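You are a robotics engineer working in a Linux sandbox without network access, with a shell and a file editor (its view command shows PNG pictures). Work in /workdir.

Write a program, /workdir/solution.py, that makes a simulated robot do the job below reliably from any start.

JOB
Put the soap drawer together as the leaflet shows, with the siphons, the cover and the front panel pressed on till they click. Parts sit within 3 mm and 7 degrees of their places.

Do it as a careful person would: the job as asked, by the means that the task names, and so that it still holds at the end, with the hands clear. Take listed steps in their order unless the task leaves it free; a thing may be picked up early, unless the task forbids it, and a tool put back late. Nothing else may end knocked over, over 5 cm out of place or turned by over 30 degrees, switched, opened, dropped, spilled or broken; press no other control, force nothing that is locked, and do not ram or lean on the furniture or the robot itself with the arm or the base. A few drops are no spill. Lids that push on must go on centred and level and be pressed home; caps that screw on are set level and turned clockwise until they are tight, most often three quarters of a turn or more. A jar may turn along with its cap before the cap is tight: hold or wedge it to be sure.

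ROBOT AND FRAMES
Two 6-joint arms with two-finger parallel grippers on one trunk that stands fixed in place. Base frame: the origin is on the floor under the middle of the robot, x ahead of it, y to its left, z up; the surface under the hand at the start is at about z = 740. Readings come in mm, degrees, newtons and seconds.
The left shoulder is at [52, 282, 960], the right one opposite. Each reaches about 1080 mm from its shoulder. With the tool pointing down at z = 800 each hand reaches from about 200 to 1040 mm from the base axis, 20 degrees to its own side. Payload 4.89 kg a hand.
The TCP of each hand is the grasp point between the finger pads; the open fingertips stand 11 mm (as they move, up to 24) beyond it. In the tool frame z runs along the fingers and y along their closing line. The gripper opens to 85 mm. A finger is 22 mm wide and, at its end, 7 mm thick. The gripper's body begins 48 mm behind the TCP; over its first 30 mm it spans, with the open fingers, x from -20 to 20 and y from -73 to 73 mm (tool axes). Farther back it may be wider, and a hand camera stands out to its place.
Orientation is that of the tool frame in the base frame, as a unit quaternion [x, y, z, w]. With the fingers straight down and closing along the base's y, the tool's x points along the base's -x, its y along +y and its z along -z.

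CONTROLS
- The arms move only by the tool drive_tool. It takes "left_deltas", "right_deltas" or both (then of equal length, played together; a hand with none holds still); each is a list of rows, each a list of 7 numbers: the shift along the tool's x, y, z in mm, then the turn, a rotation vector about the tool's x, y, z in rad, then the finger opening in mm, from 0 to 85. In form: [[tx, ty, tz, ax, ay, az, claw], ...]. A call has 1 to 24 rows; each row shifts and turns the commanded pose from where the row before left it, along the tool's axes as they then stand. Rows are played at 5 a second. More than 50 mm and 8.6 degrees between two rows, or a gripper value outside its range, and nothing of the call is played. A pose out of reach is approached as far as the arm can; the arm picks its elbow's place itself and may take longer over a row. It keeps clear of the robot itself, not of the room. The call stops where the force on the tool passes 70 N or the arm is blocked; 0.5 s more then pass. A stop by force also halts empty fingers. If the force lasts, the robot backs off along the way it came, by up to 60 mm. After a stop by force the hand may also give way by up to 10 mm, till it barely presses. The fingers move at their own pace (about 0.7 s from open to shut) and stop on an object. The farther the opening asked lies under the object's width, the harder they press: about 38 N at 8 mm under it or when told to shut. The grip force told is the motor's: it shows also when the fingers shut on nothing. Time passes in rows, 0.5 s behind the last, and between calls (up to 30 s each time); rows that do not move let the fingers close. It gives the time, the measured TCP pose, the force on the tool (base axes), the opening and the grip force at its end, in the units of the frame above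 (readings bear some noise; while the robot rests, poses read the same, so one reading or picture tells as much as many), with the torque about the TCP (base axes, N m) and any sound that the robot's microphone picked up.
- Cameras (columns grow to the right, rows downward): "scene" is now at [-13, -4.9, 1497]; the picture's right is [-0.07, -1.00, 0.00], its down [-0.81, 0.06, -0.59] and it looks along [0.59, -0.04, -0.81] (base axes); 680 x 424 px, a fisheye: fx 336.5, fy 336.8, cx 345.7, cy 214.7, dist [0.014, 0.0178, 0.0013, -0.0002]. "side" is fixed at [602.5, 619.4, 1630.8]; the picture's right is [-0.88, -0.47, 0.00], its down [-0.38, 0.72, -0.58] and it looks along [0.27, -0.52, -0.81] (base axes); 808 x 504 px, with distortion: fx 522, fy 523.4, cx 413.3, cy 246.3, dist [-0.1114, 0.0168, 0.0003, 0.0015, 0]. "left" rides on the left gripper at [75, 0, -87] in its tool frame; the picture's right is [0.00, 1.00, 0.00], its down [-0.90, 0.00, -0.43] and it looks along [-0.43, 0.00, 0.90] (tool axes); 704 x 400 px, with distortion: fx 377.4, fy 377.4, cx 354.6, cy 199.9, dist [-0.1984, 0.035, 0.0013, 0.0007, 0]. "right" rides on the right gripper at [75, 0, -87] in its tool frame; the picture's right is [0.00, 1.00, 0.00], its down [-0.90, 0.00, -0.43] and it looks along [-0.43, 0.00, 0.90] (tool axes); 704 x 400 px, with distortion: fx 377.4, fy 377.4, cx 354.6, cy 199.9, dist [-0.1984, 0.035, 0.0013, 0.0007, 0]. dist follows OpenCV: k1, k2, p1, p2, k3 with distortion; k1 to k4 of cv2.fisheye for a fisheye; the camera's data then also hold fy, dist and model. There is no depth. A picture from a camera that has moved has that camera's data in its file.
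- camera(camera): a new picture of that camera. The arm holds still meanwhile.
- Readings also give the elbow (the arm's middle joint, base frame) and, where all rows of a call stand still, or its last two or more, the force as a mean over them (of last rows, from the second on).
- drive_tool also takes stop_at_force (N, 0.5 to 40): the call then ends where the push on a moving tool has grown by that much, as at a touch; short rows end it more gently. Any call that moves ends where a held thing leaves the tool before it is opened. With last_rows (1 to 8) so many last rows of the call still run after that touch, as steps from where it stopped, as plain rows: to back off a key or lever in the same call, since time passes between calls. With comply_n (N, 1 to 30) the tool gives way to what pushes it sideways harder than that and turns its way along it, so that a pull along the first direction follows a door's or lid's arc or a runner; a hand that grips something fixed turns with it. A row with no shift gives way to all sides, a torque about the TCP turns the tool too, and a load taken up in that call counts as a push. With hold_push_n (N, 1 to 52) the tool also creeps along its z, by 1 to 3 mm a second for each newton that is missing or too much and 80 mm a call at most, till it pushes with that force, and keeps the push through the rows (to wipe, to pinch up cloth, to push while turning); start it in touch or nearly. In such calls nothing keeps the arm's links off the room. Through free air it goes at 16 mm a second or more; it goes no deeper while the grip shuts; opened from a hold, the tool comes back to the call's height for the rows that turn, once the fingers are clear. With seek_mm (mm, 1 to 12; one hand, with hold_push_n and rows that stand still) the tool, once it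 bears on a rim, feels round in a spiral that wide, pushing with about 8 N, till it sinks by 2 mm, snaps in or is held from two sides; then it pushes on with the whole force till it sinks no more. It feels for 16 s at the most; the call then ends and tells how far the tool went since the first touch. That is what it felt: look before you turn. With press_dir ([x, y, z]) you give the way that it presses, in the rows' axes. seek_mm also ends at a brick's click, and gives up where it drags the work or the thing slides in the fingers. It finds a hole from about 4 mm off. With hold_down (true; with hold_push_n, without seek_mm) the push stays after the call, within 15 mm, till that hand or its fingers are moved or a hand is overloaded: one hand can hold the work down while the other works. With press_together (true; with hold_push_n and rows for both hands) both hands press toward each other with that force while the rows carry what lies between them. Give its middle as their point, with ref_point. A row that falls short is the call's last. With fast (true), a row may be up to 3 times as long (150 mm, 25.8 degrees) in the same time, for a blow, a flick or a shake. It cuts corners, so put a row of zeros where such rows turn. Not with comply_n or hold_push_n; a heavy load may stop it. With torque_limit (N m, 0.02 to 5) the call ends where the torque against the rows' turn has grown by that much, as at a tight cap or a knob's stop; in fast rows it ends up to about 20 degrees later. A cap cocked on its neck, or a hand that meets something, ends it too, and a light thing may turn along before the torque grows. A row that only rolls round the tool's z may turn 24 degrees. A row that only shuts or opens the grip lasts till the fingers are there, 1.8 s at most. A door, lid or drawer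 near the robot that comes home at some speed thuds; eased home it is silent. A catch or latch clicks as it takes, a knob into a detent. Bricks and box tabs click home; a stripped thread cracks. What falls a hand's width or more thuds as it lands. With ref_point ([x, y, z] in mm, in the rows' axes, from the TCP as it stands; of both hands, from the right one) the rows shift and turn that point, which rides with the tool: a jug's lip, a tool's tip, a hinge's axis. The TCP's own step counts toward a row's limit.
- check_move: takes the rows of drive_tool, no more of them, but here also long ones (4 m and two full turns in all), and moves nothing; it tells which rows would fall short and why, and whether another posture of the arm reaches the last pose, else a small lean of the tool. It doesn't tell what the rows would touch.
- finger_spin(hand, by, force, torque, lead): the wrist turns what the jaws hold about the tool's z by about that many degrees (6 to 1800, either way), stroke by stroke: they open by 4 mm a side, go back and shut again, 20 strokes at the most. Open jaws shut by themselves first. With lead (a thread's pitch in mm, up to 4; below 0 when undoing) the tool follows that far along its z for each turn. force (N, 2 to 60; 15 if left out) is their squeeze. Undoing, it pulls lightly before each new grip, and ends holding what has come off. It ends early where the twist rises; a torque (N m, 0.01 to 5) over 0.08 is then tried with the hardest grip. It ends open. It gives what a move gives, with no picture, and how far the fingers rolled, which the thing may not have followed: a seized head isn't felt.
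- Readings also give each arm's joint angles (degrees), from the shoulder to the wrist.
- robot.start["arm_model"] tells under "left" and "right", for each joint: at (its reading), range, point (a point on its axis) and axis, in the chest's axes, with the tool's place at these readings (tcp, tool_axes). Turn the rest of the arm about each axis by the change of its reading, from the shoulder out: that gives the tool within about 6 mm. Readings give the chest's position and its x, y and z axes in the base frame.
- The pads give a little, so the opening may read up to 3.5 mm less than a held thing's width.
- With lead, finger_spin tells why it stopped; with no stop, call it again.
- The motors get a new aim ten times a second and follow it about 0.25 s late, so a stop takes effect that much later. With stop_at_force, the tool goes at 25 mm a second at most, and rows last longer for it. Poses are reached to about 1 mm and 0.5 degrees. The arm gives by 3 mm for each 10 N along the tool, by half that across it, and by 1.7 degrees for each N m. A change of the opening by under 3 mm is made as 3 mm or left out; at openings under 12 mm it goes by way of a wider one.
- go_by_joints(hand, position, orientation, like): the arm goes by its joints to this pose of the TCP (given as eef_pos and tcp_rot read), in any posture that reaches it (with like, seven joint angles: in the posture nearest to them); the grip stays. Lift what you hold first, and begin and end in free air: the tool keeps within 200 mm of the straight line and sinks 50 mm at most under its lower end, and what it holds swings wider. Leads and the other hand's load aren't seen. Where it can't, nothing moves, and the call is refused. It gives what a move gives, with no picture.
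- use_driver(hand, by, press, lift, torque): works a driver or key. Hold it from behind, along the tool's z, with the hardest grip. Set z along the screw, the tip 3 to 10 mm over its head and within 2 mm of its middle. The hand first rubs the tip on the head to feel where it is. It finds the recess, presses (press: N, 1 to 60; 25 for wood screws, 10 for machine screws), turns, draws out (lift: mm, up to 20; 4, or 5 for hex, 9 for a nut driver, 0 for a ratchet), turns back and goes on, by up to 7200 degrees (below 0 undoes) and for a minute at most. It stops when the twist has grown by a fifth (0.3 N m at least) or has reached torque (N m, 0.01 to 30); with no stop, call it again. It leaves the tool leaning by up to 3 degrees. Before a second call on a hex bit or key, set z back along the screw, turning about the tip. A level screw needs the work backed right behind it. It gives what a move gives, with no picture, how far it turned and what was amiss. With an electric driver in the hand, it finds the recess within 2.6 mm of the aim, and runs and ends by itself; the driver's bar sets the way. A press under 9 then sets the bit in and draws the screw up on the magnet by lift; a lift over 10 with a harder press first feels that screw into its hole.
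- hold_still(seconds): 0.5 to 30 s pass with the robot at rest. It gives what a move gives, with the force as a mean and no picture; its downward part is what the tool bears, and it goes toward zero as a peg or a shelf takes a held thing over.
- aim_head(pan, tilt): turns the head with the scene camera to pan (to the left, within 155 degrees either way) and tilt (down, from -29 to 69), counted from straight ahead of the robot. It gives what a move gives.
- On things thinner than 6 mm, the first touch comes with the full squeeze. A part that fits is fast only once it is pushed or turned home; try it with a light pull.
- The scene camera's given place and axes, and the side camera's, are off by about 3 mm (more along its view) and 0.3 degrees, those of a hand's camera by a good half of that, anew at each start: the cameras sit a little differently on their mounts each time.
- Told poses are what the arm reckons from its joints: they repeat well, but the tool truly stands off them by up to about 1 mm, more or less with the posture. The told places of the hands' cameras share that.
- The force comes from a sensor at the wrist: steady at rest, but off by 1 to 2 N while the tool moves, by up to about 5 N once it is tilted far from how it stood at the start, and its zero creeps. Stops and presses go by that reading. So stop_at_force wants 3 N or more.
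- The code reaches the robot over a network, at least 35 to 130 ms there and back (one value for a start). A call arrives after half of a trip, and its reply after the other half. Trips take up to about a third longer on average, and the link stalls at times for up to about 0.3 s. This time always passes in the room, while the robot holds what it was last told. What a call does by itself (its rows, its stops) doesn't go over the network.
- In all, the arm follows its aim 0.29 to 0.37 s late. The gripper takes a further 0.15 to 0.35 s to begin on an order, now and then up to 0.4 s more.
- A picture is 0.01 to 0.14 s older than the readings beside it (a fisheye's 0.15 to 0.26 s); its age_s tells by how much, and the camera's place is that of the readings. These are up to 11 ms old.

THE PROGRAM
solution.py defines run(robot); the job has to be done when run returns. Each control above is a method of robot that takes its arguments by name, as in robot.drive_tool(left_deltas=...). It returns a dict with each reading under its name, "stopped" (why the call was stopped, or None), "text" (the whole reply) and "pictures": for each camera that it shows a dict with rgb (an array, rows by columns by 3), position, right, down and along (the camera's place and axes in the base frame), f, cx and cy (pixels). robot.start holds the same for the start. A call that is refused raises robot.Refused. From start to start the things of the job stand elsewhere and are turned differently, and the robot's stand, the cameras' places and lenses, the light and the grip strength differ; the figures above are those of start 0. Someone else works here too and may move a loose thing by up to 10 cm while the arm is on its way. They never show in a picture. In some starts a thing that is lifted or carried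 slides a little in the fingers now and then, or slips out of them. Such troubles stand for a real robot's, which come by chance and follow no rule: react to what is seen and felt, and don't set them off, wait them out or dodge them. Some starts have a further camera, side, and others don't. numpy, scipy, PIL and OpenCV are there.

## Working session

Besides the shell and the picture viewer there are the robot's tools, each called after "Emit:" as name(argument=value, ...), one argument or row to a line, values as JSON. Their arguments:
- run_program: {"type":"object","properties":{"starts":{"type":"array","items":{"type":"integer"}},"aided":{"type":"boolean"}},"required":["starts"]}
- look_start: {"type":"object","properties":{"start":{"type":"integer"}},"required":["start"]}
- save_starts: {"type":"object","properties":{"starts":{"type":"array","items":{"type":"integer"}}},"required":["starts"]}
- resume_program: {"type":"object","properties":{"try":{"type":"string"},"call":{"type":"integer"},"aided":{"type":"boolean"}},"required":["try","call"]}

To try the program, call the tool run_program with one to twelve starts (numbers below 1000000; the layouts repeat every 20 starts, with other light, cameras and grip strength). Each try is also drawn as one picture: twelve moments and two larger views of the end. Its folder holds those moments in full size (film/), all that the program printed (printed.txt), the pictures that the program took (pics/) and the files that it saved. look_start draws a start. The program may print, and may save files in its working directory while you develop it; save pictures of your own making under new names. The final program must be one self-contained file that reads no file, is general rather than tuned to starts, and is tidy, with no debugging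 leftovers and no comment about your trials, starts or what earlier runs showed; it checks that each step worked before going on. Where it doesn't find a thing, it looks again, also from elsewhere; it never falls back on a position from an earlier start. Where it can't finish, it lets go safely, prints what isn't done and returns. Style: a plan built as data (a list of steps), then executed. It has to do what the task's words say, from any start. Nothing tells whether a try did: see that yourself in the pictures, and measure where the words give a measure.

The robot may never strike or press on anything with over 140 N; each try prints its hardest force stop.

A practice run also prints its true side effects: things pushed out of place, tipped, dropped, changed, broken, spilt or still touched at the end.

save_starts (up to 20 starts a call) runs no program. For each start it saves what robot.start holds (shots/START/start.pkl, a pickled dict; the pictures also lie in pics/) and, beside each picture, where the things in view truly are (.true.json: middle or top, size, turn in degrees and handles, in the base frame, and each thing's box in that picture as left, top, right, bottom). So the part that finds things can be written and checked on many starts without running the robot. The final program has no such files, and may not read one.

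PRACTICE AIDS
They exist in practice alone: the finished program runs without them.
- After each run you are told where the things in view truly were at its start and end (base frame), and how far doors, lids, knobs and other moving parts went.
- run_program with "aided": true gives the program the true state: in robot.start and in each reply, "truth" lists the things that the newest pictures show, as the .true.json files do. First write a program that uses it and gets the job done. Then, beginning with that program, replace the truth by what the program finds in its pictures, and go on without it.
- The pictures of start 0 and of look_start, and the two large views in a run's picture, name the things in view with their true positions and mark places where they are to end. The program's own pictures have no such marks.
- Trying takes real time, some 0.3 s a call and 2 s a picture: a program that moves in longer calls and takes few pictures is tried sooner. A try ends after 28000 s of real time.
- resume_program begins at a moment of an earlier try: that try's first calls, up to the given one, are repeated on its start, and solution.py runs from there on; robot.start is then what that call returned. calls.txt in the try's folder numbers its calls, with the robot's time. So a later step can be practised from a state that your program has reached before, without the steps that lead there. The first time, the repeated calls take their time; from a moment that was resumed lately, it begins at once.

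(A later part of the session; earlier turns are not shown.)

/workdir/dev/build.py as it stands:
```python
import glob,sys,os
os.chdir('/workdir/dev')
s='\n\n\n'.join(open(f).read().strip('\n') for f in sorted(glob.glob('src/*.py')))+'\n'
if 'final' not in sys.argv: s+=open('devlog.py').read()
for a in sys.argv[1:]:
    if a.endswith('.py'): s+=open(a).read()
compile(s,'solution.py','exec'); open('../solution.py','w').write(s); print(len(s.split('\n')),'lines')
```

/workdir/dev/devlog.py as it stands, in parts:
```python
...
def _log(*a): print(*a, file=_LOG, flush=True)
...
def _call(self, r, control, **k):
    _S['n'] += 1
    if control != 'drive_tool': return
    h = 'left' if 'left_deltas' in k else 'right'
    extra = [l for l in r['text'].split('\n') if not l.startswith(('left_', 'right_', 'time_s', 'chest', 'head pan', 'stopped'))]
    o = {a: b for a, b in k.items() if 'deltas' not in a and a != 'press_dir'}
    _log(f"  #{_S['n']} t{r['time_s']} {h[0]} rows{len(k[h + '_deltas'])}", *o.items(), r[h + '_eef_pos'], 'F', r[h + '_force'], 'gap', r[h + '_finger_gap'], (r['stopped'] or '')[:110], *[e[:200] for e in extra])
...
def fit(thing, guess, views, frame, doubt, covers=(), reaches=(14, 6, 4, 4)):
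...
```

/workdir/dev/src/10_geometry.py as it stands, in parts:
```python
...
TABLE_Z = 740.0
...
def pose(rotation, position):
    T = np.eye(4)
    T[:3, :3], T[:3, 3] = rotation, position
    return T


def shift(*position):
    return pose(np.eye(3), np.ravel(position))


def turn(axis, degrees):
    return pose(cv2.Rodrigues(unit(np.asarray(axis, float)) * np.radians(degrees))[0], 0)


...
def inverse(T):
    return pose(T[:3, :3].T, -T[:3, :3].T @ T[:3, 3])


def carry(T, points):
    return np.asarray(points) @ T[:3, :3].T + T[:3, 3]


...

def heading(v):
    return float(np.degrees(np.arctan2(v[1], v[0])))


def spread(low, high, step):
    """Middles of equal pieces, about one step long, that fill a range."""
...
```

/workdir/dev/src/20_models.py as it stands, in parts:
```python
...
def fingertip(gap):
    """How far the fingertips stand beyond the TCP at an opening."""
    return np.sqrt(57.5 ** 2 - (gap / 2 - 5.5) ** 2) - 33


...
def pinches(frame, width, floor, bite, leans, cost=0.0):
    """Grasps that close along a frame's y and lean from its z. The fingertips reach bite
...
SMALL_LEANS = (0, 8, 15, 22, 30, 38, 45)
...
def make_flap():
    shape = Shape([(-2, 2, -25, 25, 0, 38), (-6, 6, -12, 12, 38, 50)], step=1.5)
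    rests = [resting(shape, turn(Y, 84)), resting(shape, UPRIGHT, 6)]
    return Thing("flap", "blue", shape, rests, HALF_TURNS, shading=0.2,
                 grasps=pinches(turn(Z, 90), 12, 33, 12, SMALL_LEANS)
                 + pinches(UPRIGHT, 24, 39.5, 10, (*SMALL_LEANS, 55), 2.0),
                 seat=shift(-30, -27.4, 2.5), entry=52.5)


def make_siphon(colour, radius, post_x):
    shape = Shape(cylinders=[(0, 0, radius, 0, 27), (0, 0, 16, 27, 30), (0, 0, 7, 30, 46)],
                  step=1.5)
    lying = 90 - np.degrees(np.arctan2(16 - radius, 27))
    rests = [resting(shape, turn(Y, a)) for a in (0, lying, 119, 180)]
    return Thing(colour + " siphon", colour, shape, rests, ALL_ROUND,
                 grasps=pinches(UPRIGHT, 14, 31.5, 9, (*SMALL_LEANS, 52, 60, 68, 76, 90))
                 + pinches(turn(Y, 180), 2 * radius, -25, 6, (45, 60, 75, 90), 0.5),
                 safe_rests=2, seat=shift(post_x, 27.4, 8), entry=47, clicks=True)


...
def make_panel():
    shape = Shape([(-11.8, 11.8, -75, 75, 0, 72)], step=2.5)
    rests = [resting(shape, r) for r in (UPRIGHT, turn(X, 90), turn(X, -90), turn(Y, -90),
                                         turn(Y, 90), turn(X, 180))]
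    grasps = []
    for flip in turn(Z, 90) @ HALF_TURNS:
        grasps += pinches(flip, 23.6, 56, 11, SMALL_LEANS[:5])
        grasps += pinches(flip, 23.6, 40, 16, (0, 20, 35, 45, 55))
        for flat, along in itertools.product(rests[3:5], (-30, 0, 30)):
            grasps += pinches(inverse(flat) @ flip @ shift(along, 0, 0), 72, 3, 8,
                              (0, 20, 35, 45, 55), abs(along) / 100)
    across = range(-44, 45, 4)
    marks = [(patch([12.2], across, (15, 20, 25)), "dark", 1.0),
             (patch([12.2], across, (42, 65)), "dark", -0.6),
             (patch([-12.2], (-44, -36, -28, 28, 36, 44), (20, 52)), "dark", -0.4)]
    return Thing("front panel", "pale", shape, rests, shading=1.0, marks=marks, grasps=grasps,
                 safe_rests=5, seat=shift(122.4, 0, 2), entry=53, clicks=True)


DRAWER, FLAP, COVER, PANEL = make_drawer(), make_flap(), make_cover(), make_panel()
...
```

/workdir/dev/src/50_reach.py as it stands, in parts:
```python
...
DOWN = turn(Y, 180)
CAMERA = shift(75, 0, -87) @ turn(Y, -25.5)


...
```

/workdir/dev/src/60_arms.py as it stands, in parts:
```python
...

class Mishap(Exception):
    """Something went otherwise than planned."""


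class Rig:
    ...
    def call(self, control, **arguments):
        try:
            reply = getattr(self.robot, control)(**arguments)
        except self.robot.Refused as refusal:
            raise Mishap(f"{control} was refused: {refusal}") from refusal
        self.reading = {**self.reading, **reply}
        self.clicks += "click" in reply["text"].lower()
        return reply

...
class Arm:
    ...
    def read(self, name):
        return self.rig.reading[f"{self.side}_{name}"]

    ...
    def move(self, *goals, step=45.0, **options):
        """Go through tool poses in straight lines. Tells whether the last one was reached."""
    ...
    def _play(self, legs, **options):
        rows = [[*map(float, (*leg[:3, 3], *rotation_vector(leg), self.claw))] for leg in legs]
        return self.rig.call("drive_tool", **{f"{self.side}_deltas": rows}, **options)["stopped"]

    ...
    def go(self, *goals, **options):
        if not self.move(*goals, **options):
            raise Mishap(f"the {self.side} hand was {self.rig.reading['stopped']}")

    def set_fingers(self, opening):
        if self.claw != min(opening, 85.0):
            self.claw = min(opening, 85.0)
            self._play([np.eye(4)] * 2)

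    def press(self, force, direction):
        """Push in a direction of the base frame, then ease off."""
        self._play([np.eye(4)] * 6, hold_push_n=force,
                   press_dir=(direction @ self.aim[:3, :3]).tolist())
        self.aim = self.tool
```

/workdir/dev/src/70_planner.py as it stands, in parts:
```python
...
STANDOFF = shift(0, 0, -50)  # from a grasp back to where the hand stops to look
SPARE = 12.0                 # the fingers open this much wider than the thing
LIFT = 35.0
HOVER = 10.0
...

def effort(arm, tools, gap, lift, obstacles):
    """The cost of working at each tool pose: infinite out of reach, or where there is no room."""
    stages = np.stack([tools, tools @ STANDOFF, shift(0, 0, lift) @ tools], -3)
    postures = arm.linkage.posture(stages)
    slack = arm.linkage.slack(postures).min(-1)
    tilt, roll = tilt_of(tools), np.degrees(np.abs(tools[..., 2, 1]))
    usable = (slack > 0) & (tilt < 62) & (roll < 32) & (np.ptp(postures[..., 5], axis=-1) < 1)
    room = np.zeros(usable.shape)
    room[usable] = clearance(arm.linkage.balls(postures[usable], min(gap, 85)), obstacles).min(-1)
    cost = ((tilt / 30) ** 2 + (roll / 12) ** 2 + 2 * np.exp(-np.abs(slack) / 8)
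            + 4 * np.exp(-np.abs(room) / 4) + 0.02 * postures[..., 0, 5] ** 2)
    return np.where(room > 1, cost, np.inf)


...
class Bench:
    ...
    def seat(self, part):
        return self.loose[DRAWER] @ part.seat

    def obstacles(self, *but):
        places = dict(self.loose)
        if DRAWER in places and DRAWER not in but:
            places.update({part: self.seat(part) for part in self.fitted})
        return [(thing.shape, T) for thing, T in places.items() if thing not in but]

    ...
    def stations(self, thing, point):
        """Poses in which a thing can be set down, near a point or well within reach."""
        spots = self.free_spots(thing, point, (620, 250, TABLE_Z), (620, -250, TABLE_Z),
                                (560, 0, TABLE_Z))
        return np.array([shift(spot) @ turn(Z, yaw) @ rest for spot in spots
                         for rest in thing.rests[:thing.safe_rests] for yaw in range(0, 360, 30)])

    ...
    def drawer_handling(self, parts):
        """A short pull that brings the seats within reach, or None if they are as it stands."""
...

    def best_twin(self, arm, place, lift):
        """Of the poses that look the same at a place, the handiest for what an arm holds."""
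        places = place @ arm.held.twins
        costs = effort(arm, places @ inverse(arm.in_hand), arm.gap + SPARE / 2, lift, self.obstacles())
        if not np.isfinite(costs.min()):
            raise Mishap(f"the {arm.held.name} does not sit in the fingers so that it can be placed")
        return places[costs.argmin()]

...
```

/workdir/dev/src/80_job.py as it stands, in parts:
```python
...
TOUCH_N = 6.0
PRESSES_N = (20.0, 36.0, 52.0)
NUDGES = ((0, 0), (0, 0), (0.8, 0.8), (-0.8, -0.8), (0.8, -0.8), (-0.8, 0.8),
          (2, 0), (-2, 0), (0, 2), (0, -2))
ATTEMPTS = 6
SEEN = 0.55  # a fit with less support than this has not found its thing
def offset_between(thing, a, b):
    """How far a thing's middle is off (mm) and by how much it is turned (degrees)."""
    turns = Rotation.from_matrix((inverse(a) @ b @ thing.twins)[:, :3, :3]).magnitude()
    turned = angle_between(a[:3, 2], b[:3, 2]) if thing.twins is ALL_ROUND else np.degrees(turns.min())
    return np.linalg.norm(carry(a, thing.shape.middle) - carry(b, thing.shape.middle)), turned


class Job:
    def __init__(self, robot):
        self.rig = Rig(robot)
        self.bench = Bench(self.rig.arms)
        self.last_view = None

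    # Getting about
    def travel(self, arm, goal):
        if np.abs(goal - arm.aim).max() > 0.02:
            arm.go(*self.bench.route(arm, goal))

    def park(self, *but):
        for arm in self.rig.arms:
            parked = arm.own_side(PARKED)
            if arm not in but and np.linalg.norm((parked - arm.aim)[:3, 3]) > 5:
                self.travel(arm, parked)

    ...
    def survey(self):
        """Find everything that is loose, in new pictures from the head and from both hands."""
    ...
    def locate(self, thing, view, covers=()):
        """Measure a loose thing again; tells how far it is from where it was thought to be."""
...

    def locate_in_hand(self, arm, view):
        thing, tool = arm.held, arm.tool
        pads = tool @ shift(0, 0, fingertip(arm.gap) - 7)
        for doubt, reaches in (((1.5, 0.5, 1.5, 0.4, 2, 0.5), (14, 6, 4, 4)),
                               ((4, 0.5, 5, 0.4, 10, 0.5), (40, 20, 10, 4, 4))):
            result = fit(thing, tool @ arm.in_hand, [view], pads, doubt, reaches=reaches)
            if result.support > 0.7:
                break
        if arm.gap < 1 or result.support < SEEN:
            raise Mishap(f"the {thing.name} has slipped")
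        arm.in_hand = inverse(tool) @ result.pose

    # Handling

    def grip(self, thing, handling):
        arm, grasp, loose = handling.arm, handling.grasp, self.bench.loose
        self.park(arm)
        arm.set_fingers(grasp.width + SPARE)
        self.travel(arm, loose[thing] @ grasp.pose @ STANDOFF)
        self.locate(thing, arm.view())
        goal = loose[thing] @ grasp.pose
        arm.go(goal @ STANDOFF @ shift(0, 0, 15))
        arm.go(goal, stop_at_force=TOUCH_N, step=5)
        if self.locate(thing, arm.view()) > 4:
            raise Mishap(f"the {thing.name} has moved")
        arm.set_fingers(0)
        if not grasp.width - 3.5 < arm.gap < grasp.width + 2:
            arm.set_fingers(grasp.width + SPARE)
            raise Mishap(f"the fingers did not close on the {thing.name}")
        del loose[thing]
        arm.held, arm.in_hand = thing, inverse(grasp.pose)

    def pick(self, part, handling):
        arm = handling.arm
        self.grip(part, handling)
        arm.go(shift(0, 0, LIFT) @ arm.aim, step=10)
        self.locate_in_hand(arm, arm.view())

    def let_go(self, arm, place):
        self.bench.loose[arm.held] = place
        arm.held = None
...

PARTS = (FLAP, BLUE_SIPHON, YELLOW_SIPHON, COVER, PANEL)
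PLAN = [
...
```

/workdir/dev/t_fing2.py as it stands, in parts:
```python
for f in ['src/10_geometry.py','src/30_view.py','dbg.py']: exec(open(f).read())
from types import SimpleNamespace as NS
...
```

```bash
cd /workdir && sed 's/joints allow a turn.*deg[a-z]*//' runs/006_start5/log.txt | cut -c1-210 | sed -n 28,100p; ls runs/006_start5/pics | tail -5
```

```text
    fit#19 flap u0.90 d [ 1.1 -0.4 -0.2 -0.3  0.2 -0.3] at [805.4 245.2 772.1]
  #20 t57.8 l rows2 [806.9, 244.9, 840.0] F [-0.3, 0.4, 0.9] gap 23.9  left joints allow a turn about the tool's z of: [190.0, -150.0]
  #21 t60.4 l rows9 ('stop_at_force', 6.0) [806.2, 244.9, 805.0] F [0.5, -0.4, 0.3] gap 23.9  left joints allow a turn about the tool's z of: [190.0, -150.0]
    fit#22 flap u0.84 d [ 0.2 -0.1  0.3 -0.  -0.1 -0.3] at [805.6 245.  772.4]
  #23 t62.3 l rows2 [806.2, 244.9, 805.1] F [0.2, -0.6, 0.4] gap 12.0  left joints allow a turn about the tool's z of: [190.0, -150.0]
  #24 t64.0 l rows5 [805.9, 245.0, 839.6] F [0.0, 0.6, -0.3] gap 12.0  left joints allow a turn about the tool's z of: [190.0, -150.0]
    fit#25 flap u0.90 d [-2.1 -0.3  2.1 -0.3 -1.6 -0.1] at [807.5 244.9 804.9]
  #26 t69.2 l rows21 [645.4, 56.2, 865.9] F [-0.1, -0.4, 0.2] gap 12.0  left joints allow a turn about the tool's z of: [110.0, -230.0]
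    fit#27 flap u0.77 d [ 0.   1.6 -0.1 -0.1 -0.9  0.2] at [647.   54.6 831.3]
    fit#27 drawer u0.84 d [ 1.3 -0.2  1.4  0.   0.1 -0.1] at [676.3  87.7 770.1]
  line_up goal [646.1  55.8 804.6] tool [645.4  56.2 865.9] aim [646.   56.4 865.8]
  #28 t70.6 l rows2 [645.7, 55.2, 863.0] F [0.9, -0.5, 0.4] gap 12.0  left joints allow a turn about the tool's z of: [110.0, -230.0]
  #29 t76.0 l rows23 ('stop_at_force', 6.0) [645.9, 55.6, 803.3] F [0.4, -0.6, 1.3] gap 12.0 stopped in row 23 (left hand): the force on the tool changed by as much as was asked; the commanded pose now l left j
  let_go flap in drawer [-30.3 -27.7   1.2   0.1   0.2 179.8]
  #30 t77.5 l rows2 [645.9, 55.6, 803.3] F [0.5, -0.7, 0.8] gap 23.7  left joints allow a turn about the tool's z of: [110.0, -230.0]
  #31 t79.4 l rows6 [646.6, 53.8, 852.8] F [0.4, -0.2, 0.8] gap 23.7  left joints allow a turn about the tool's z of: [110.0, -230.0]
    fit#32 drawer u0.88 d [-0.8  1.1  0.1 -0.  -0.  -0.4] at [675.5  88.7 770.2]
    fit#32 flap u0.92 d [-0.3  0.7 -1.   0.8 -1.6 -1.1] at [647.2  55.6 769.1]
HANDLING blue siphon ('left', 14, 'lean 38', 'cost 9.2', array([660., 240., 740.,   0.,   0., 150.]))
  #33 t88.0 l rows2 [646.5, 53.7, 852.8] F [0.3, -0.3, 0.8] gap 26.9  left joints allow a turn about the tool's z of: [110.0, -230.0]
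  #34 t92.8 l rows20 [698.0, 234.2, 809.3] F [2.7, -0.7, 3.9] gap 26.9  left joints allow a turn about the tool's z of: [160.0, -180.0]
    fit#35 blue siphon u1.00 d [ 1.6 -0.3 -1.6 -0.4 -1.4 -0.2] at [637.3 253.1 754.7]
  #36 t94.1 l rows2 [688.7, 236.5, 798.6] F [2.6, -1.3, 3.5] gap 26.9  left joints allow a turn about the tool's z of: [160.0, -180.0]
  #37 t96.6 l rows9 ('stop_at_force', 6.0) [667.6, 243.0, 771.3] F [2.5, -0.3, 4.1] gap 26.9  left joints allow a turn about the tool's z of: [160.0, -180.0]
    fit#38 blue siphon u0.96 d [ 0.7 -0.1  0.8  0.2  0.5 -0.3] at [638.1 253.  755.5]
  #39 t98.3 l rows2 [667.7, 243.1, 771.4] F [2.9, -0.4, 4.2] gap 14.0  left joints allow a turn about the tool's z of: [160.0, -180.0]
  #40 t100.1 l rows5 [667.3, 243.2, 806.1] F [2.4, -0.4, 2.9] gap 14.0  left joints allow a turn about the tool's z of: [160.0, -180.0]
    fit#41 blue siphon u0.99 d [-0.3  0.1 -1.  -0.4  1.   0.5] at [637.8 252.6 790.5]
  #42 t106.0 l rows24 [657.9, 249.2, 844.1] F [-1.5, 1.8, -2.2] gap 14.0  left joints allow a turn about the tool's z of: [90.0, -260.0]
  #43 t107.1 l rows2 [657.8, 249.4, 831.1] F [-1.3, 1.5, -2.6] gap 14.0  left joints allow a turn about the tool's z of: [90.0, -260.0]
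    fit#44 blue siphon u0.97 d [-0.8  0.8  0.6  0.  -0.3  0. ] at [661.2 239.4 797.7]
  #45 t108.5 l rows2 [656.6, 250.0, 826.2] F [-1.2, 1.4, -1.8] gap 14.0  left joints allow a turn about the tool's z of: [90.0, -260.0]
  #46 t110.4 l rows6 ('stop_at_force', 6.0) [656.8, 249.9, 801.9] F [-0.6, 1.8, -2.6] gap 14.0  left joints allow a turn about the tool's z of: [90.0, -260.0]
  #47 t112.3 l rows13 ('stop_at_force', 3) [656.6, 250.0, 798.4] F [-1.5, 2.1, -1.1] gap 14.0 stopped in row 7 (left hand): the force on the tool changed by as much as was asked; the commanded pose now li left 
  let_go blue siphon in drawer [ 13.7 152.   -0.9  -0.2   0.2 -84.5]
  #48 t113.9 l rows2 [656.6, 250.0, 798.4] F [-1.1, 1.6, -1.7] gap 26.5  left joints allow a turn about the tool's z of: [90.0, -260.0]
  #49 t115.8 l rows6 [648.0, 280.0, 837.8] F [-0.8, 1.5, -2.5] gap 26.5  left joints allow a turn about the tool's z of: [80.0, -260.0]
    fit#50 blue siphon u0.98 d [ 0.5 -1.4  1.   0.8 -0.  -0. ] at [660.5 238.7 764. ]
HANDLING blue siphon ('left', 14, 'lean 0', 'cost 1.7', False)
  #51 t121.0 l rows20 [660.3, 237.4, 846.7] F [-0.2, 0.4, 0.4] gap 26.5  left joints allow a turn about the tool's z of: [180.0, -170.0]
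    fit#52 blue siphon u0.98 d [-0.3  1.4 -0.7 -1.   0.4  0.1] at [660.1 240.1 763.3]
  #53 t122.4 l rows2 [660.4, 240.5, 831.4] F [0.2, -0.4, 0.5] gap 26.5  left joints allow a turn about the tool's z of: [180.0, -170.0]
  #54 t124.9 l rows9 ('stop_at_force', 6.0) [660.6, 240.3, 796.7] F [0.4, 0.5, 0.8] gap 26.5  left joints allow a turn about the tool's z of: [180.0, -170.0]
    fit#55 blue siphon u1.00 d [ 0.6 -0.1 -0.2  0.2 -0.  -0. ] at [660.8 240.  763.1]
  #56 t126.6 l rows2 [660.7, 240.4, 796.0] F [0.0, 0.3, 0.4] gap 14.0  left joints allow a turn about the tool's z of: [180.0, -170.0]
  #57 t128.4 l rows5 [660.9, 240.2, 831.1] F [-0.2, 0.2, 0.0] gap 14.0  left joints allow a turn about the tool's z of: [180.0, -170.0]
    fit#58 blue siphon u1.00 d [-0.9 -0.2  0.8 -0.1  0.6  0. ] at [661.5 240.  797.3]
  #59 t133.8 l rows22 [687.4, 119.2, 864.7] F [-0.1, -0.3, 0.7] gap 14.0  left joints allow a turn about the tool's z of: [80.0, -270.0]
    fit#60 blue siphon u0.93 d [ 1.   1.6 -1.7  0.2 -0.2 -0. ] at [688.8 118.6 832.7]
    fit#60 drawer u0.93 d [-0.  -0.6  0.   0.  -0.1  0.1] at [675.5  88.1 770.2]
  #61 t135.2 l rows2 [685.5, 118.4, 862.7] F [0.5, -0.1, 0.5] gap 14.0  left joints allow a turn about the tool's z of: [80.0, -270.0]
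    fit#62 blue siphon u0.90 d [ 0.1  0.2 -0.2  0.1 -0.1 -0. ] at [687.1 117.8 830.9]
    fit#62 drawer u0.93 d [ 0.2  0.  -0.1 -0.  -0.  -0. ] at [675.6  88.2 770.1]
  line_up goal [685.2 118.3 805.4] tool [685.5 118.4 862.7] aim [685.3 118.3 862.8]
  #63 t136.6 l rows2 [685.3, 118.0, 858.8] F [-0.1, 0.6, 0.4] gap 14.0  left joints allow a turn about the tool's z of: [80.0, -270.0]
  #64 t141.3 l rows21 ('stop_at_force', 6.0) [685.5, 118.2, 803.7] F [0.2, 0.5, 1.5] gap 14.0 stopped in row 20 (left hand): the force on the tool changed by as much as was asked; the commanded pose now l left 
  #65 t143.3 l rows6 ('hold_push_n', 20.0) [686.0, 117.7, 803.4] F [-3.5, 0.9, 19.5] gap 14.0  left joints allow a turn about the tool's z of: [80.0, -270.0]
  #66 t145.2 l rows6 ('hold_push_n', 36.0) [685.7, 117.9, 801.3] F [-8.7, 1.5, 36.9] gap 14.0  left joints allow a turn about the tool's z of: [80.0, -270.0] heard: snap
  #67 t147.1 l rows6 ('hold_push_n', 52.0) [685.9, 117.8, 801.2] F [-12.7, 2.8, 51.3] gap 14.0  left joints allow a turn about the tool's z of: [80.0, -270.0]
  let_go blue siphon in drawer [ 20.8  27.    3.8  -0.2  -0.5 164.8]
  #68 t149.6 l rows2 [686.7, 117.6, 801.5] F [0.1, -0.1, 0.0] gap 26.5  left joints allow a turn about the tool's z of: [80.0, -270.0]
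  #69 t151.5 l rows6 [685.1, 118.3, 827.6] F [0.2, 0.1, 0.4] gap 26.5  left joints allow a turn about the tool's z of: [80.0, -270.0]
    fit#70 drawer u0.92 d [ 1.1  0.8  0.1  0.  -0.   0. ] at [676.7  89.  770.2]
    fit#70 blue siphon u0.83 d [ 1.1  0.1 -1.8  0.9  0.3  0. ] at [687.9 118.  771.8]
HANDLING yellow siphon ('left', 14, 'lean 0', 'cost 1.8', False)
  #71 t156.7 l rows19 [562.6, 298.4, 847.9] F [0.1, -0.1, 0.3] gap 26.5  left joints allow a turn about the tool's z of: [160.0, -180.0]
    fit#72 yellow siphon u0.97 d [ 2.5 -0.4 -0.  -0.1 -0.4  0. ] at [564.8 298.3 764. ]
  #73 t158.0 l rows2 [564.9, 298.3, 832.2] F [-0.7, 0.4, 0.5] gap 26.5  left joints allow a turn about the tool's z of: [160.0, -180.0]
  #74 t160.5 l rows9 ('stop_at_force', 6.0) [565.1, 298.1, 797.5] F [0.0, 0.6, 0.7] gap 26.5  left joints allow a turn about the tool's z of: [160.0, -180.0]
    fit#75 yellow siphon u1.00 d [ 0.4  0.1 -1.2  0.3  0.  -0. ] at [565.2 298.4 762.8]
  #76 t162.2 l rows2 [565.1, 298.1, 797.6] F [-0.3, 0.7, 1.1] gap 13.6  left joints allow a turn about the tool's z of: [160.0, -180.0]
  #77 t164.0 l rows5 [565.0, 298.5, 831.5] F [0.0, 0.5, 0.2] gap 13.6  left joints allow a turn about the tool's z of: [160.0, -180.0]
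    fit#78 yellow siphon u0.98 d [-0.5 -0.7  1.8 -0.5  0.2  0. ] at [565.4 297.9 796.7]
138_left.png
141_left.json
141_left.png
144_left.json
144_left.png
```

View /workdir/start0/pics/000_side.png

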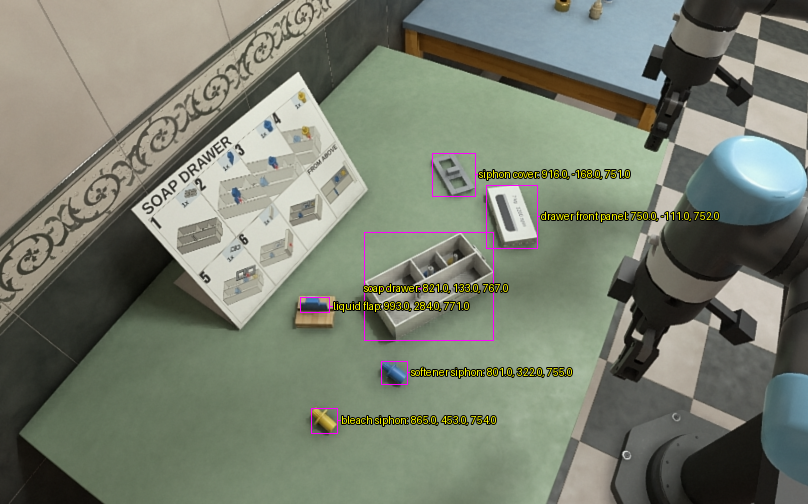

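```bash
cd /workdir && sed -i "s/if not l.startswith(('left_', 'right_', 'time_s', 'chest', 'head pan', 'stopped'))/if not l.startswith(('left_', 'right_', 'time_s', 'chest', 'head pan', 'stopped', 'left j', 'right j'))/" dev/devlog.py; sed 's/left j.*\]//' runs/006_start5/log.txt | cut -c1-150 | sed -n 107,175p; sed -n '29p;65,69p' runs/006_start5/calls.txt | cut -c1-400; grep -rh "commanded pose now" runs/00[23]*/printed.txt | head -2 | cut -c1-500
```

```text
  #83 t177.5 l rows6 ('hold_push_n', 20.0) [746.1, 129.5, 805.6] F [-4.1, 2.0, 19.3] gap 13.6  
  #84 t179.4 l rows6 ('hold_push_n', 36.0) [746.4, 129.9, 802.4] F [-6.4, 3.4, 35.0] gap 13.6  
  #85 t181.3 l rows6 ('hold_push_n', 52.0) [746.0, 130.0, 801.2] F [-11.0, 5.1, 52.1] gap 13.6   heard: snap
  let_go yellow siphon in drawer [ 80.6  27.9   1.7  -0.1  -0.6 135. ]
  #86 t183.8 l rows2 [746.9, 129.9, 801.3] F [0.2, 1.0, 0.2] gap 25.3  
  #87 t185.7 l rows6 [744.7, 129.4, 825.8] F [0.3, 0.0, 0.4] gap 25.5  
    fit#88 drawer u0.86 d [ 0.8 -0.2 -0.   0.   0.  -0. ] at [676.4  89.  769.7]
    fit#88 yellow siphon u0.69 d [ 1.6  0.6 -3.3  0.6 -0.9  0. ] at [747.  129.3 770. ]
HANDLING cover ('left', 14, 'lean 0', 'cost 0.9', False)
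  #89 t187.2 l rows2 [744.7, 129.4, 825.8] F [0.2, -0.2, 0.3] gap 25.5  
  #90 t192.6 l rows23 [690.3, -140.5, 826.3] F [0.0, 0.5, 0.2] gap 25.3  
    fit#91 cover u0.84 d [-0.2  0.4  1.7 -0.1  0.  -0.3] at [ 690.2 -140.2  754.3]
  #92 t193.9 l rows2 [690.3, -140.6, 813.1] F [0.0, 0.3, 0.6] gap 25.3  
  #93 t196.4 l rows9 ('stop_at_force', 6.0) [690.1, -140.4, 777.4] F [-0.1, 1.3, 0.5] gap 25.3  
    fit#94 cover u0.75 d [-0.2  0.4  0.4 -0.1 -0.2  0. ] at [ 689.9 -139.8  754.6]
  #95 t198.4 l rows2 [690.1, -140.4, 777.4] F [0.0, 1.1, 0.3] gap 14.0  
  #96 t200.1 l rows5 [690.1, -140.6, 812.8] F [0.0, 0.4, -0.8] gap 14.0  
    fit#97 cover u0.86 d [ 0.8  0.6 -0.3 -0.1 -0.8 -0.1] at [ 690.2 -139.6  789.6]
  #98 t205.9 l rows24 [718.9, 108.9, 890.6] F [-0.3, -0.1, 0.4] gap 14.0  
  #99 t207.7 l rows5 [717.3, 125.3, 840.2] F [0.2, 0.3, -0.1] gap 14.0  
    fit#100 cover u0.77 d [ 1.7 -0.6 -0.1 -0.1 -0.2  0. ] at [717.8 122.6 817.1]
    fit#100 drawer u0.89 d [-0.  -0.5  0.3 -0.1  0.1  0. ] at [676.3  88.5 770. ]
  line_up goal [716.1 125.9 826. ] tool [717.3 125.3 840.2] aim [717.1 124.9 841.3]
  #101 t209.1 l rows2 [716.5, 126.3, 836.9] F [0.3, 1.2, 0.8] gap 14.0  
  #102 t211.0 l rows7 ('stop_at_force', 6.0) [716.6, 126.2, 828.4] F [-0.5, 0.6, 1.7] gap 14.0 stopped in row 6 (left hand): the force on the tool cha
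  #103 t212.9 l rows6 ('hold_push_n', 20.0) [716.7, 125.6, 826.6] F [-4.0, 1.6, 19.8] gap 14.0   heard: snap
  #104 t214.9 l rows6 ('hold_push_n', 36.0) [716.7, 125.6, 826.5] F [-5.7, 2.9, 35.6] gap 14.0  
  #105 t216.8 l rows6 ('hold_push_n', 52.0) [716.6, 125.6, 824.7] F [-10.9, 4.5, 50.1] gap 14.0  
  let_go cover in drawer [50.1 26.9 47.7 -0.2 -0.5 -0.1]
  #106 t219.3 l rows2 [717.3, 125.6, 824.4] F [-0.3, 0.5, -0.2] gap 25.5  
  #107 t221.2 l rows6 [715.7, 126.5, 849.7] F [-0.2, 0.1, -0.4] gap 25.5  
    fit#108 drawer u0.95 d [ 0.5  0.7 -0.1 -0.1  0.1  0.1] at [676.8  89.3 769.9]
    fit#108 cover u0.76 d [ 0.7  0.4  0.8  0.1  0.1 -0. ] at [717.2 123.6 803.7]
HANDLING front panel ('left', 23.6, 'lean 8', 'cost 3.3', False)
  #109 t223.0 l rows2 [715.7, 126.5, 849.6] F [0.2, 0.4, -0.4] gap 35.6  
  #110 t228.6 l rows24 [587.5, -66.9, 871.4] F [-0.1, 1.1, -0.2] gap 35.6  
  #111 t230.1 l rows4 [569.7, -85.4, 871.4] F [0.0, 0.8, 0.3] gap 35.6  
    fit#112 front panel u0.95 d [ 0.7  0.2  0.6 -0.2 -0.5 -0.3] at [571.5 -93.2 777.3]
  #113 t231.5 l rows2 [569.7, -86.3, 857.1] F [-0.4, 1.3, -0.4] gap 35.6  
  #114 t233.8 l rows8 ('stop_at_force', 6.0) [571.2, -91.0, 822.4] F [-0.6, 1.5, 0.0] gap 35.6  
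    fit#115 front panel u0.84 d [ 0.1  0.2  0.1 -0.2 -0.3  0. ] at [571.7 -93.  777.4]
  #116 t235.7 l rows2 [571.2, -90.9, 822.6] F [-1.0, 1.7, 0.3] gap 23.7  
  #117 t237.5 l rows5 [571.7, -91.1, 857.8] F [-0.1, 0.8, -1.4] gap 23.7  
    fit#118 front panel u0.87 d [ 0.   1.1 -0.9  0.7 -0.1 -0.1] at [573.  -92.9 813.2]
MISHAP the front panel does not sit in the fingers so that it can be placed
  #119 t239.8 l rows7 [571.2, -91.3, 907.8] F [0.4, 1.4, -1.5] gap 23.7  
cpu 31.042900146
29 76.0 s drive_tool
65 143.3 s drive_tool
66 145.2 s drive_tool
67 147.1 s drive_tool
68 149.6 s drive_tool
69 151.5 s drive_tool
touch 85 85.2 [470.1 199.6 751. ] [ 0.2  0.1 -0.1] stopped in row 18 (left hand): the force on the tool changed by as much as was asked; the commanded pose now lies on the row's line, as far along as the tool got
touch 50 50.5 [470.5 200.5 761. ] [0.2 0.2 0. ] stopped in row 12 (left hand): the force on the tool changed by as much as was asked; the commanded pose now lies on the row's line, as far along as the tool got
```

```bash
cd /workdir && cat > solution.py <<'E'
def run(robot):
    def d(tag, rows, **k):
        r = robot.drive_tool(left_deltas=rows, **k)
        ex=[l for l in r['text'].split('\n') if not l.startswith(('left','right','time','chest','head'))]
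        print(tag, r['time_s'], r['left_eef_pos'], r['left_force'], ex)
        return r
    z=lambda n,c=0,dz=0:[[0,0,dz,0,0,0,c]]*n
    r=d('p36', z(6), hold_push_n=36)
    print([k for k in r])
    d('still', z(2))
    d('p2', z(4), hold_push_n=2)
    d('open', z(2,26))
    d('up10', z(2,26,-5)+z(1,26))
    d('up10', z(2,26,-5)+z(1,26))
    d('shut', z(2,0))
    d('touch', z(10,0,2), stop_at_force=5)
    d('p50', z(6), hold_push_n=50)
    d('up10', z(2,0,-5)+z(1,0))
    d('up10', z(2,0,-5)+z(1,0))
    d('touch', z(15,0,2), stop_at_force=5)
    d('in5', z(1,0,5)+z(2))
    d('in5', z(1,0,5)+z(2))
    d('in5', z(1,0,5)+z(2))
    d('still', z(2))
    d('up20', z(4,0,-5)+z(1,0))
E
```

```text
(no output)
```

Emit:
resume_program(
  try="006_start5",
  call=64,
)

```text
start 5: the program ran to its end; ended at 166 s after 17 calls; force stops 0; side effects: none; picture: runs/007_start5/film.png
truly, at the start (base frame, mm): soap drawer middle [675.0, 88.0, 767.0], turned 10.0 degrees; liquid flap middle [805.0, 245.0, 771.0], turned -72.0 degrees; softener siphon middle [637.0, 253.0, 755.0], turned 162.0 degrees; bleach siphon middle [563.0, 299.0, 763.0], turned -85.0 degrees; siphon cover middle [689.0, -140.0, 751.0], turned -149.0 degrees; drawer front panel middle [570.0, -92.0, 776.0], turned -168.0 degrees; slotted block middle [805.0, 245.0, 749.0], turned -72.0 degrees
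truly, at the end (base frame, mm): soap drawer middle [675.0, 90.0, 767.0], turned 9.0 degrees; liquid flap middle [646.0, 58.0, 769.0], turned -170.0 degrees; softener siphon middle [687.0, 120.0, 770.0], turned -5.0 degrees; bleach siphon middle [563.0, 299.0, 763.0], turned -85.0 degrees; siphon cover middle [689.0, -140.0, 751.0], turned -149.0 degrees; drawer front panel middle [570.0, -92.0, 776.0], turned -168.0 degrees; slotted block middle [806.0, 244.0, 749.0], turned -73.0 degrees; soap drawer leaflet middle [973.0, 136.0, 873.0], turned -89.0 degrees
p36 143.3 [685.8, 117.7, 801.5] [-8.1, 0.6, 33.0] ['heard: snap']
['stopped', 'text', 'time_s', 'left_eef_pos', 'left_tcp_rot', 'left_force', 'left_mean force', 'left_torque', 'left_finger_gap', 'left_gripper_force', 'left_joint angles', 'left_elbow', 'right_eef_pos', 'right_tcp_rot', 'right_force', 'right_mean force', 'right_torque', 'right_finger_gap', 'right_gripper_force', 'right_joint angles', 'right_elbow', "left joints allow a turn about the tool's z of", 'chest position', 'chest axes', 'head pan, tilt', 'heard', 'pictures']
still 144.4 [685.8, 117.7, 801.5] [-8.1, 0.7, 33.0] []
p2 145.9 [685.6, 118.1, 801.4] [-0.1, -1.8, 3.1] []
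open 147.5 [685.8, 118.5, 801.0] [0.1, 0.6, 1.6] []
up10 148.8 [685.6, 118.2, 810.6] [0.8, 0.1, 0.0] []
up10 150.2 [685.4, 118.2, 820.8] [-0.2, 0.5, 0.3] []
shut 151.7 [685.4, 118.2, 820.8] [-0.2, 0.2, 0.2] []
touch 153.2 [685.6, 118.1, 817.0] [-0.1, 0.9, 1.6] ["stopped in row 4 (left hand): the force on the tool changed by as much as was asked; the commanded pose now lies on the row's line, as far along as the tool got"]
p50 155.1 [685.8, 117.9, 816.7] [-13.5, 5.7, 49.5] []
up10 156.5 [686.5, 118.0, 816.9] [-5.1, 3.3, 27.2] []
up10 157.8 [686.5, 118.0, 817.1] [0.7, 1.7, 6.4] []
touch 159.0 [686.5, 118.0, 817.1] [-0.4, 0.9, 1.1] ["stopped in row 3 (left hand): the force on the tool changed by as much as was asked; the commanded pose now lies on the row's line, as far along as the tool got"]
in5 160.4 [686.4, 117.9, 817.0] [-0.4, 1.6, 10.3] []
in5 161.7 [686.4, 118.0, 817.0] [-2.9, 0.6, 20.4] []
in5 163.1 [686.5, 117.9, 816.9] [-5.8, 3.7, 31.2] []
still 164.2 [686.5, 117.9, 816.9] [-5.8, 3.6, 31.4] []
up20 166.0 [685.3, 118.1, 821.5] [0.2, 0.1, -0.3] []
```

```bash
cd /workdir/dev && python3 - <<'E'
import re
def sub(f,a,b,n=1):
    s=open(f).read(); assert s.count(a)>=1,(f,a); open(f,'w').write(s.replace(a,b))
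m='src/20_models.py'
sub(m,'seat=shift(-30, -27.4, 2.5), entry=52.5','seat=shift(-30, -27.4, 3), entry=52')
sub(m,'seat=shift(post_x, 27.4, 8), entry=47','seat=shift(post_x, 27.4, 7), entry=48')
sub(m,'pinches(flip, 23.6, 56, 11, SMALL_LEANS[:5])','pinches(flip, 23.6, 59, 9, SMALL_LEANS[:5])')
sub('src/50_reach.py','CAMERA = shift(75, 0, -87) @ turn(Y, -25.5)\n','')
sub('src/10_geometry.py','''def heading(v):
    return float(np.degrees(np.arctan2(v[1], v[0])))


''','')
a='src/60_arms.py'
sub(a,'''        self.clicks += "click" in reply["text"].lower()
''','''        self.clicks += any(sound in str(reply.get("heard")) for sound in ("snap", "click"))
''')
sub(a,'''    def press(self, force, direction):
        """Push in a direction of the base frame, then ease off."""
        self._play([np.eye(4)] * 6, hold_push_n=force,
                   press_dir=(direction @ self.aim[:3, :3]).tolist())
        self.aim = self.tool''','''    def press(self):
        """Push down, harder and harder till something clicks, then ease off."""
        clicks, down = self.rig.clicks, (-self.aim[2, :3]).tolist()
        for force in PRESSES_N:
            if self.rig.clicks == clicks:
                self._play([np.eye(4)] * 8, hold_push_n=force, press_dir=down)
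        self._play([np.eye(4)] * 8, hold_push_n=2.0, press_dir=down)
        self.aim = self.tool''')
sub(a,'class Mishap(Exception):','PRESSES_N = (20.0, 36.0, 52.0)\n\n\nclass Mishap(Exception):')
p='src/70_planner.py'
sub(p,'def effort(arm, tools, gap, lift, obstacles):','def effort(arm, tools, gap, lift, obstacles, margin=1.0):')
sub(p,'    room = np.zeros(usable.shape)','    room = np.full(usable.shape, -np.inf)')
sub(p,'4 * np.exp(-np.abs(room) / 4)','4 * np.exp(-np.maximum(room, margin) / 4)')
sub(p,'np.where(room > 1, cost, np.inf)','np.where(room > margin, cost, np.inf)')
sub(p,'''    def best_twin(self, arm, place, lift):
        """Of the poses that look the same at a place, the handiest for what an arm holds."""
        places = place @ arm.held.twins
        costs = effort(arm, places @ inverse(arm.in_hand), arm.gap + SPARE / 2, lift, self.obstacles())
''','''    def handiest(self, arm, places, lift):
        """Of some places for what an arm holds, and of their twins, the easiest to get to."""
        places = (np.array(places)[:, None] @ arm.held.twins).reshape(-1, 4, 4)
        tools = places @ inverse(arm.in_hand)
        costs = (effort(arm, tools, arm.gap + SPARE / 2, lift, self.obstacles(), margin=-2.0)
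                 + np.linalg.norm((tools - arm.aim)[:, :3, 3], axis=1) / 200)
''')
j='src/80_job.py'
s=open(j).read()
s=s.replace('PRESSES_N = (20.0, 36.0, 52.0)\n','').replace('        self.last_view = None\n','')
i=s.index('    def locate_in_hand'); k=s.index('PARTS = (')
s=s[:i]+'''    def locate_in_hand(self, arm, view):
        """Measure how a thing sits in the fingers; tells whether it could be made out."""
        thing, tool = arm.held, arm.tool
        if arm.gap < 1:
            raise Mishap(f"the {thing.name} has slipped out of the fingers")
        pads = tool @ shift(0, 0, fingertip(arm.gap) - 7)
        for doubt, reaches in (((1.5, 0.5, 1.5, 0.4, 2, 0.5), (14, 6, 4, 4)),
                               ((4, 0.5, 5, 0.4, 10, 0.5), (40, 20, 10, 4, 4))):
            result = fit(thing, tool @ arm.in_hand, [view], pads, doubt, reaches=reaches)
            if result.support > 0.7:
                break
        if result.support > SEEN:
            arm.in_hand = inverse(tool) @ result.pose
        return result.support > SEEN

    # Handling

    def grip(self, thing, handling):
        arm, grasp, loose = handling.arm, handling.grasp, self.bench.loose
        self.park(arm)
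        arm.set_fingers(grasp.width + SPARE)
        self.travel(arm, loose[thing] @ grasp.pose @ STANDOFF)
        self.locate(thing, arm.view())
        goal = loose[thing] @ grasp.pose
        arm.go(goal @ STANDOFF @ shift(0, 0, 15))
        arm.go(goal, stop_at_force=TOUCH_N, step=5)
        if self.locate(thing, arm.view()) > 4:
            raise Mishap(f"the {thing.name} has moved")
        arm.set_fingers(0)
        if not grasp.width - 3.5 < arm.gap < grasp.width + 2:
            arm.set_fingers(max(grasp.width, arm.gap) + SPARE)
            raise Mishap(f"the fingers did not close on the {thing.name}")
        del loose[thing]
        arm.held, arm.in_hand = thing, inverse(grasp.pose)

    def pick(self, part, handling):
        arm = handling.arm
        self.grip(part, handling)
        arm.go(shift(0, 0, LIFT) @ arm.aim, step=10)
        if not self.locate_in_hand(arm, arm.view()):
            raise Mishap(f"the {part.name} has shifted in the fingers")

    def let_go(self, arm, place):
        self.bench.loose[arm.held] = place
        arm.held = None
        arm.set_fingers(arm.gap + SPARE)
        arm.go(arm.aim @ STANDOFF, step=12)

    def put_down(self, arm, stations):
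        place = self.bench.handiest(arm, stations, LIFT)
        self.travel(arm, shift(0, 0, LIFT) @ place @ inverse(arm.in_hand))
        self.locate_in_hand(arm, arm.view())
        goal = place @ inverse(arm.in_hand)
        arm.go(shift(0, 0, LIFT - 5) @ goal)
        if arm.move(shift(0, 0, 5) @ goal, stop_at_force=TOUCH_N, step=5):
            arm.move(shift(0, 0, -8) @ goal, stop_at_force=3, step=0.8)
        self.let_go(arm, place)

    def line_up(self, arm, twin):
        """The tool pose that seats the held part, from one picture of both part and drawer."""
        part = arm.held
        for _ in range(3):
            view = arm.view()
            if not self.locate_in_hand(arm, view):
                raise Mishap(f"the {part.name} has shifted in the fingers")
            self.locate(DRAWER, view, [(part.shape, arm.tool @ arm.in_hand)])
            goal = self.bench.seat(part) @ twin @ inverse(arm.in_hand)
            hover = shift(0, 0, part.entry + HOVER) @ goal
            if np.linalg.norm((hover - arm.tool)[:3, 3]) < 3:
                break
            arm.go(hover, step=10)
        return goal

    def insert(self, arm):
        """Lower the held part into its seat, and let go of it there."""
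        part, clicks = arm.held, self.rig.clicks
        place = self.bench.handiest(arm, [self.bench.seat(part)], part.entry + HOVER)
        twin, above = inverse(self.bench.seat(part)) @ place, shift(0, 0, part.entry + HOVER)
        self.travel(arm, above @ place @ inverse(arm.in_hand))
        for nudge in NUDGES:
            goal = shift(place[:3, :2] @ nudge) @ self.line_up(arm, twin)
            arm.go(shift(0, 0, -4) @ above @ goal)
            arm.move(shift(0, 0, -6) @ goal, stop_at_force=TOUCH_N, step=3)
            if self.rig.clicks > clicks or arm.tool[2, 3] - goal[2, 3] < min(8, 0.7 * part.entry):
                break
            arm.go(shift(0, 0, (above @ goal - arm.aim)[2, 3]) @ arm.aim, step=8)
        else:
            raise Mishap(f"the {part.name} does not go in")
        if part.clicks and self.rig.clicks == clicks:
            arm.press()
        self.let_go(arm, self.bench.seat(part))
        self.check_seat(part, arm.view())
        if part.clicks and self.rig.clicks == clicks:
            self.push_home(arm, part)
        if part.clicks and self.rig.clicks == clicks:
            raise Mishap(f"the {part.name} has not clicked")
        del self.bench.loose[part]
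        self.bench.fitted.append(part)

    def check_seat(self, part, view):
        self.locate(DRAWER, view)
        self.locate(part, view)
        _log('CHECK', part.name, offset_between(part, self.bench.seat(part), self.bench.loose[part]))

    def push_home(self, arm, part):
        """Press on the top of a part with the shut fingertips."""
        top = carry(self.bench.loose[part], part.shape.points.max(0) * Z)
        lowest_edge = shift(np.clip(-100 * arm.aim[2, 0], -10, 10), 0, fingertip(0))
        goal = pose(arm.aim[:3, :3], top) @ inverse(lowest_edge)
        arm.go(shift(0, 0, 20) @ goal, step=10)
        arm.set_fingers(0)
        arm.move(shift(0, 0, -8) @ goal, stop_at_force=TOUCH_N, step=3)
        arm.press()
        arm.go(shift(0, 0, 20) @ goal, step=10)

    # Steps of the plan

    def bring_in_reach(self, *parts):
        handling = self.bench.drawer_handling(parts)
        if handling:
            arm = handling.arm
            self.grip(DRAWER, handling)
            arm.go(handling.station @ handling.grasp.pose, step=5)
            self.let_go(arm, handling.station)
            self.locate(DRAWER, arm.view())

    def assemble(self, part):
        for _ in range(5):
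            for thing in (DRAWER, part):
                if thing not in self.bench.loose:
                    raise Mishap(f"the {thing.name} is nowhere to be seen")
            handling = self.bench.handling(part)
            self.pick(part, handling)
            if handling.station is None:
                return self.insert(handling.arm)
            self.put_down(handling.arm, [handling.station])
            self.locate(part, handling.arm.view())
        raise Mishap(f"no grasp of the {part.name} leads to its place")

    def free_hands(self):
        for arm in self.rig.arms:
            if arm.held and arm.gap < 1:
                arm.held = None
            if arm.held is DRAWER:
                self.let_go(arm, arm.tool @ arm.in_hand)
            elif arm.held:
                arm.move(shift(0, 0, 20) @ arm.aim, step=10)
                self.put_down(arm, self.bench.stations(arm.held, arm.tool[:3, 3]))
            elif arm.tool[2, 3] < TABLE_Z + 150:
                arm.move(arm.aim @ STANDOFF, step=10)

    def recover(self):
        self.free_hands()
        self.survey()


'''+s[k:]
s=s.replace('ATTEMPTS = 6','ATTEMPTS = 3')
open(j,'w').write(s)
E
python3 build.py
```

```text
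1321 lines
```

Emit:
run_program(
  starts=[5,0,8],
)

```text
start 5: the program ran to its end; ended at 252 s after 126 calls; force stops 0; side effects: none; picture: runs/008_start5/film.png
truly, at the start (base frame, mm): soap drawer middle [675.0, 88.0, 767.0], turned 10.0 degrees; liquid flap middle [805.0, 245.0, 771.0], turned -72.0 degrees; softener siphon middle [637.0, 253.0, 755.0], turned 162.0 degrees; bleach siphon middle [563.0, 299.0, 763.0], turned -85.0 degrees; siphon cover middle [689.0, -140.0, 751.0], turned -149.0 degrees; drawer front panel middle [570.0, -92.0, 776.0], turned -168.0 degrees; slotted block middle [805.0, 245.0, 749.0], turned -72.0 degrees
truly, at the end (base frame, mm): soap drawer middle [674.0, 89.0, 767.0], turned 9.0 degrees; liquid flap middle [645.0, 56.0, 769.0], turned -171.0 degrees; softener siphon middle [685.0, 118.0, 770.0], turned -23.0 degrees; bleach siphon middle [744.0, 127.0, 770.0], turned -21.0 degrees; siphon cover middle [714.0, 123.0, 801.0], turned -171.0 degrees; drawer front panel middle [791.0, 108.0, 776.0], turned 9.0 degrees
The soap drawer is put together.

start 0: the program ran to its end; ended at 339 s after 183 calls; force stops 0; side effects: sd bleach is still touched; picture: runs/008_start0/film.png
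truly, at the start (base frame, mm): soap drawer middle [821.0, 133.0, 767.0], turned -120.0 degrees; liquid flap middle [993.0, 284.0, 771.0], turned -62.0 degrees; softener siphon middle [801.0, 322.0, 755.0], turned 174.0 degrees; bleach siphon middle [865.0, 453.0, 754.0], turned 171.0 degrees; siphon cover middle [916.0, -168.0, 751.0], turned 139.0 degrees; drawer front panel middle [750.0, -111.0, 752.0], turned -143.0 degrees
truly, at the end (base frame, mm): soap drawer middle [818.0, 135.0, 767.0], turned -121.0 degrees; liquid flap middle [812.0, 178.0, 769.0], turned -120.0 degrees; softener siphon middle [833.0, 107.0, 770.0], turned 59.0 degrees; bleach siphon middle [791.0, 475.0, 789.0], turned 159.0 degrees; siphon cover middle [916.0, -168.0, 751.0], turned 139.0 degrees; drawer front panel middle [750.0, -111.0, 752.0], turned -143.0 degrees; slotted block middle [993.0, 284.0, 749.0], turned -62.0 degrees
press the yellow siphon onto its post: the left hand was stopped in row 24 (left hand): the held thing left the tool; the commanded pose is now the measured one
press the yellow siphon onto its post: the yellow siphon has shifted in the fingers
press the yellow siphon onto its post: the yellow siphon has shifted in the fingers
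Not done: press the yellow siphon onto its post; press the cover on over the siphons; press the front panel down its rail; take the hands away

start 8: the program ran to its end; ended at 368 s after 172 calls; force stops 0; side effects: none; picture: runs/008_start8/film.png
truly, at the start (base frame, mm): soap drawer middle [795.0, -64.0, 767.0], turned 8.0 degrees; liquid flap middle [756.0, 81.0, 771.0], turned -124.0 degrees; softener siphon middle [801.0, 182.0, 763.0], turned -83.0 degrees; bleach siphon middle [839.0, 242.0, 754.0], turned -37.0 degrees; siphon cover middle [854.0, -310.0, 751.0], turned -111.0 degrees; drawer front panel middle [700.0, -282.0, 752.0], turned 42.0 degrees; slotted block middle [756.0, 81.0, 749.0], turned -124.0 degrees
truly, at the end (base frame, mm): soap drawer middle [794.0, -60.0, 767.0], turned 8.0 degrees; liquid flap middle [765.0, -91.0, 769.0], turned 8.0 degrees; softener siphon middle [806.0, -31.0, 770.0], turned 154.0 degrees; bleach siphon middle [865.0, -23.0, 770.0], turned 26.0 degrees; siphon cover middle [835.0, -27.0, 801.0], turned -172.0 degrees; drawer front panel middle [911.0, -43.0, 776.0], turned 8.0 degrees
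press the yellow siphon onto its post: the yellow siphon has shifted in the fingers
The soap drawer is put together.
```

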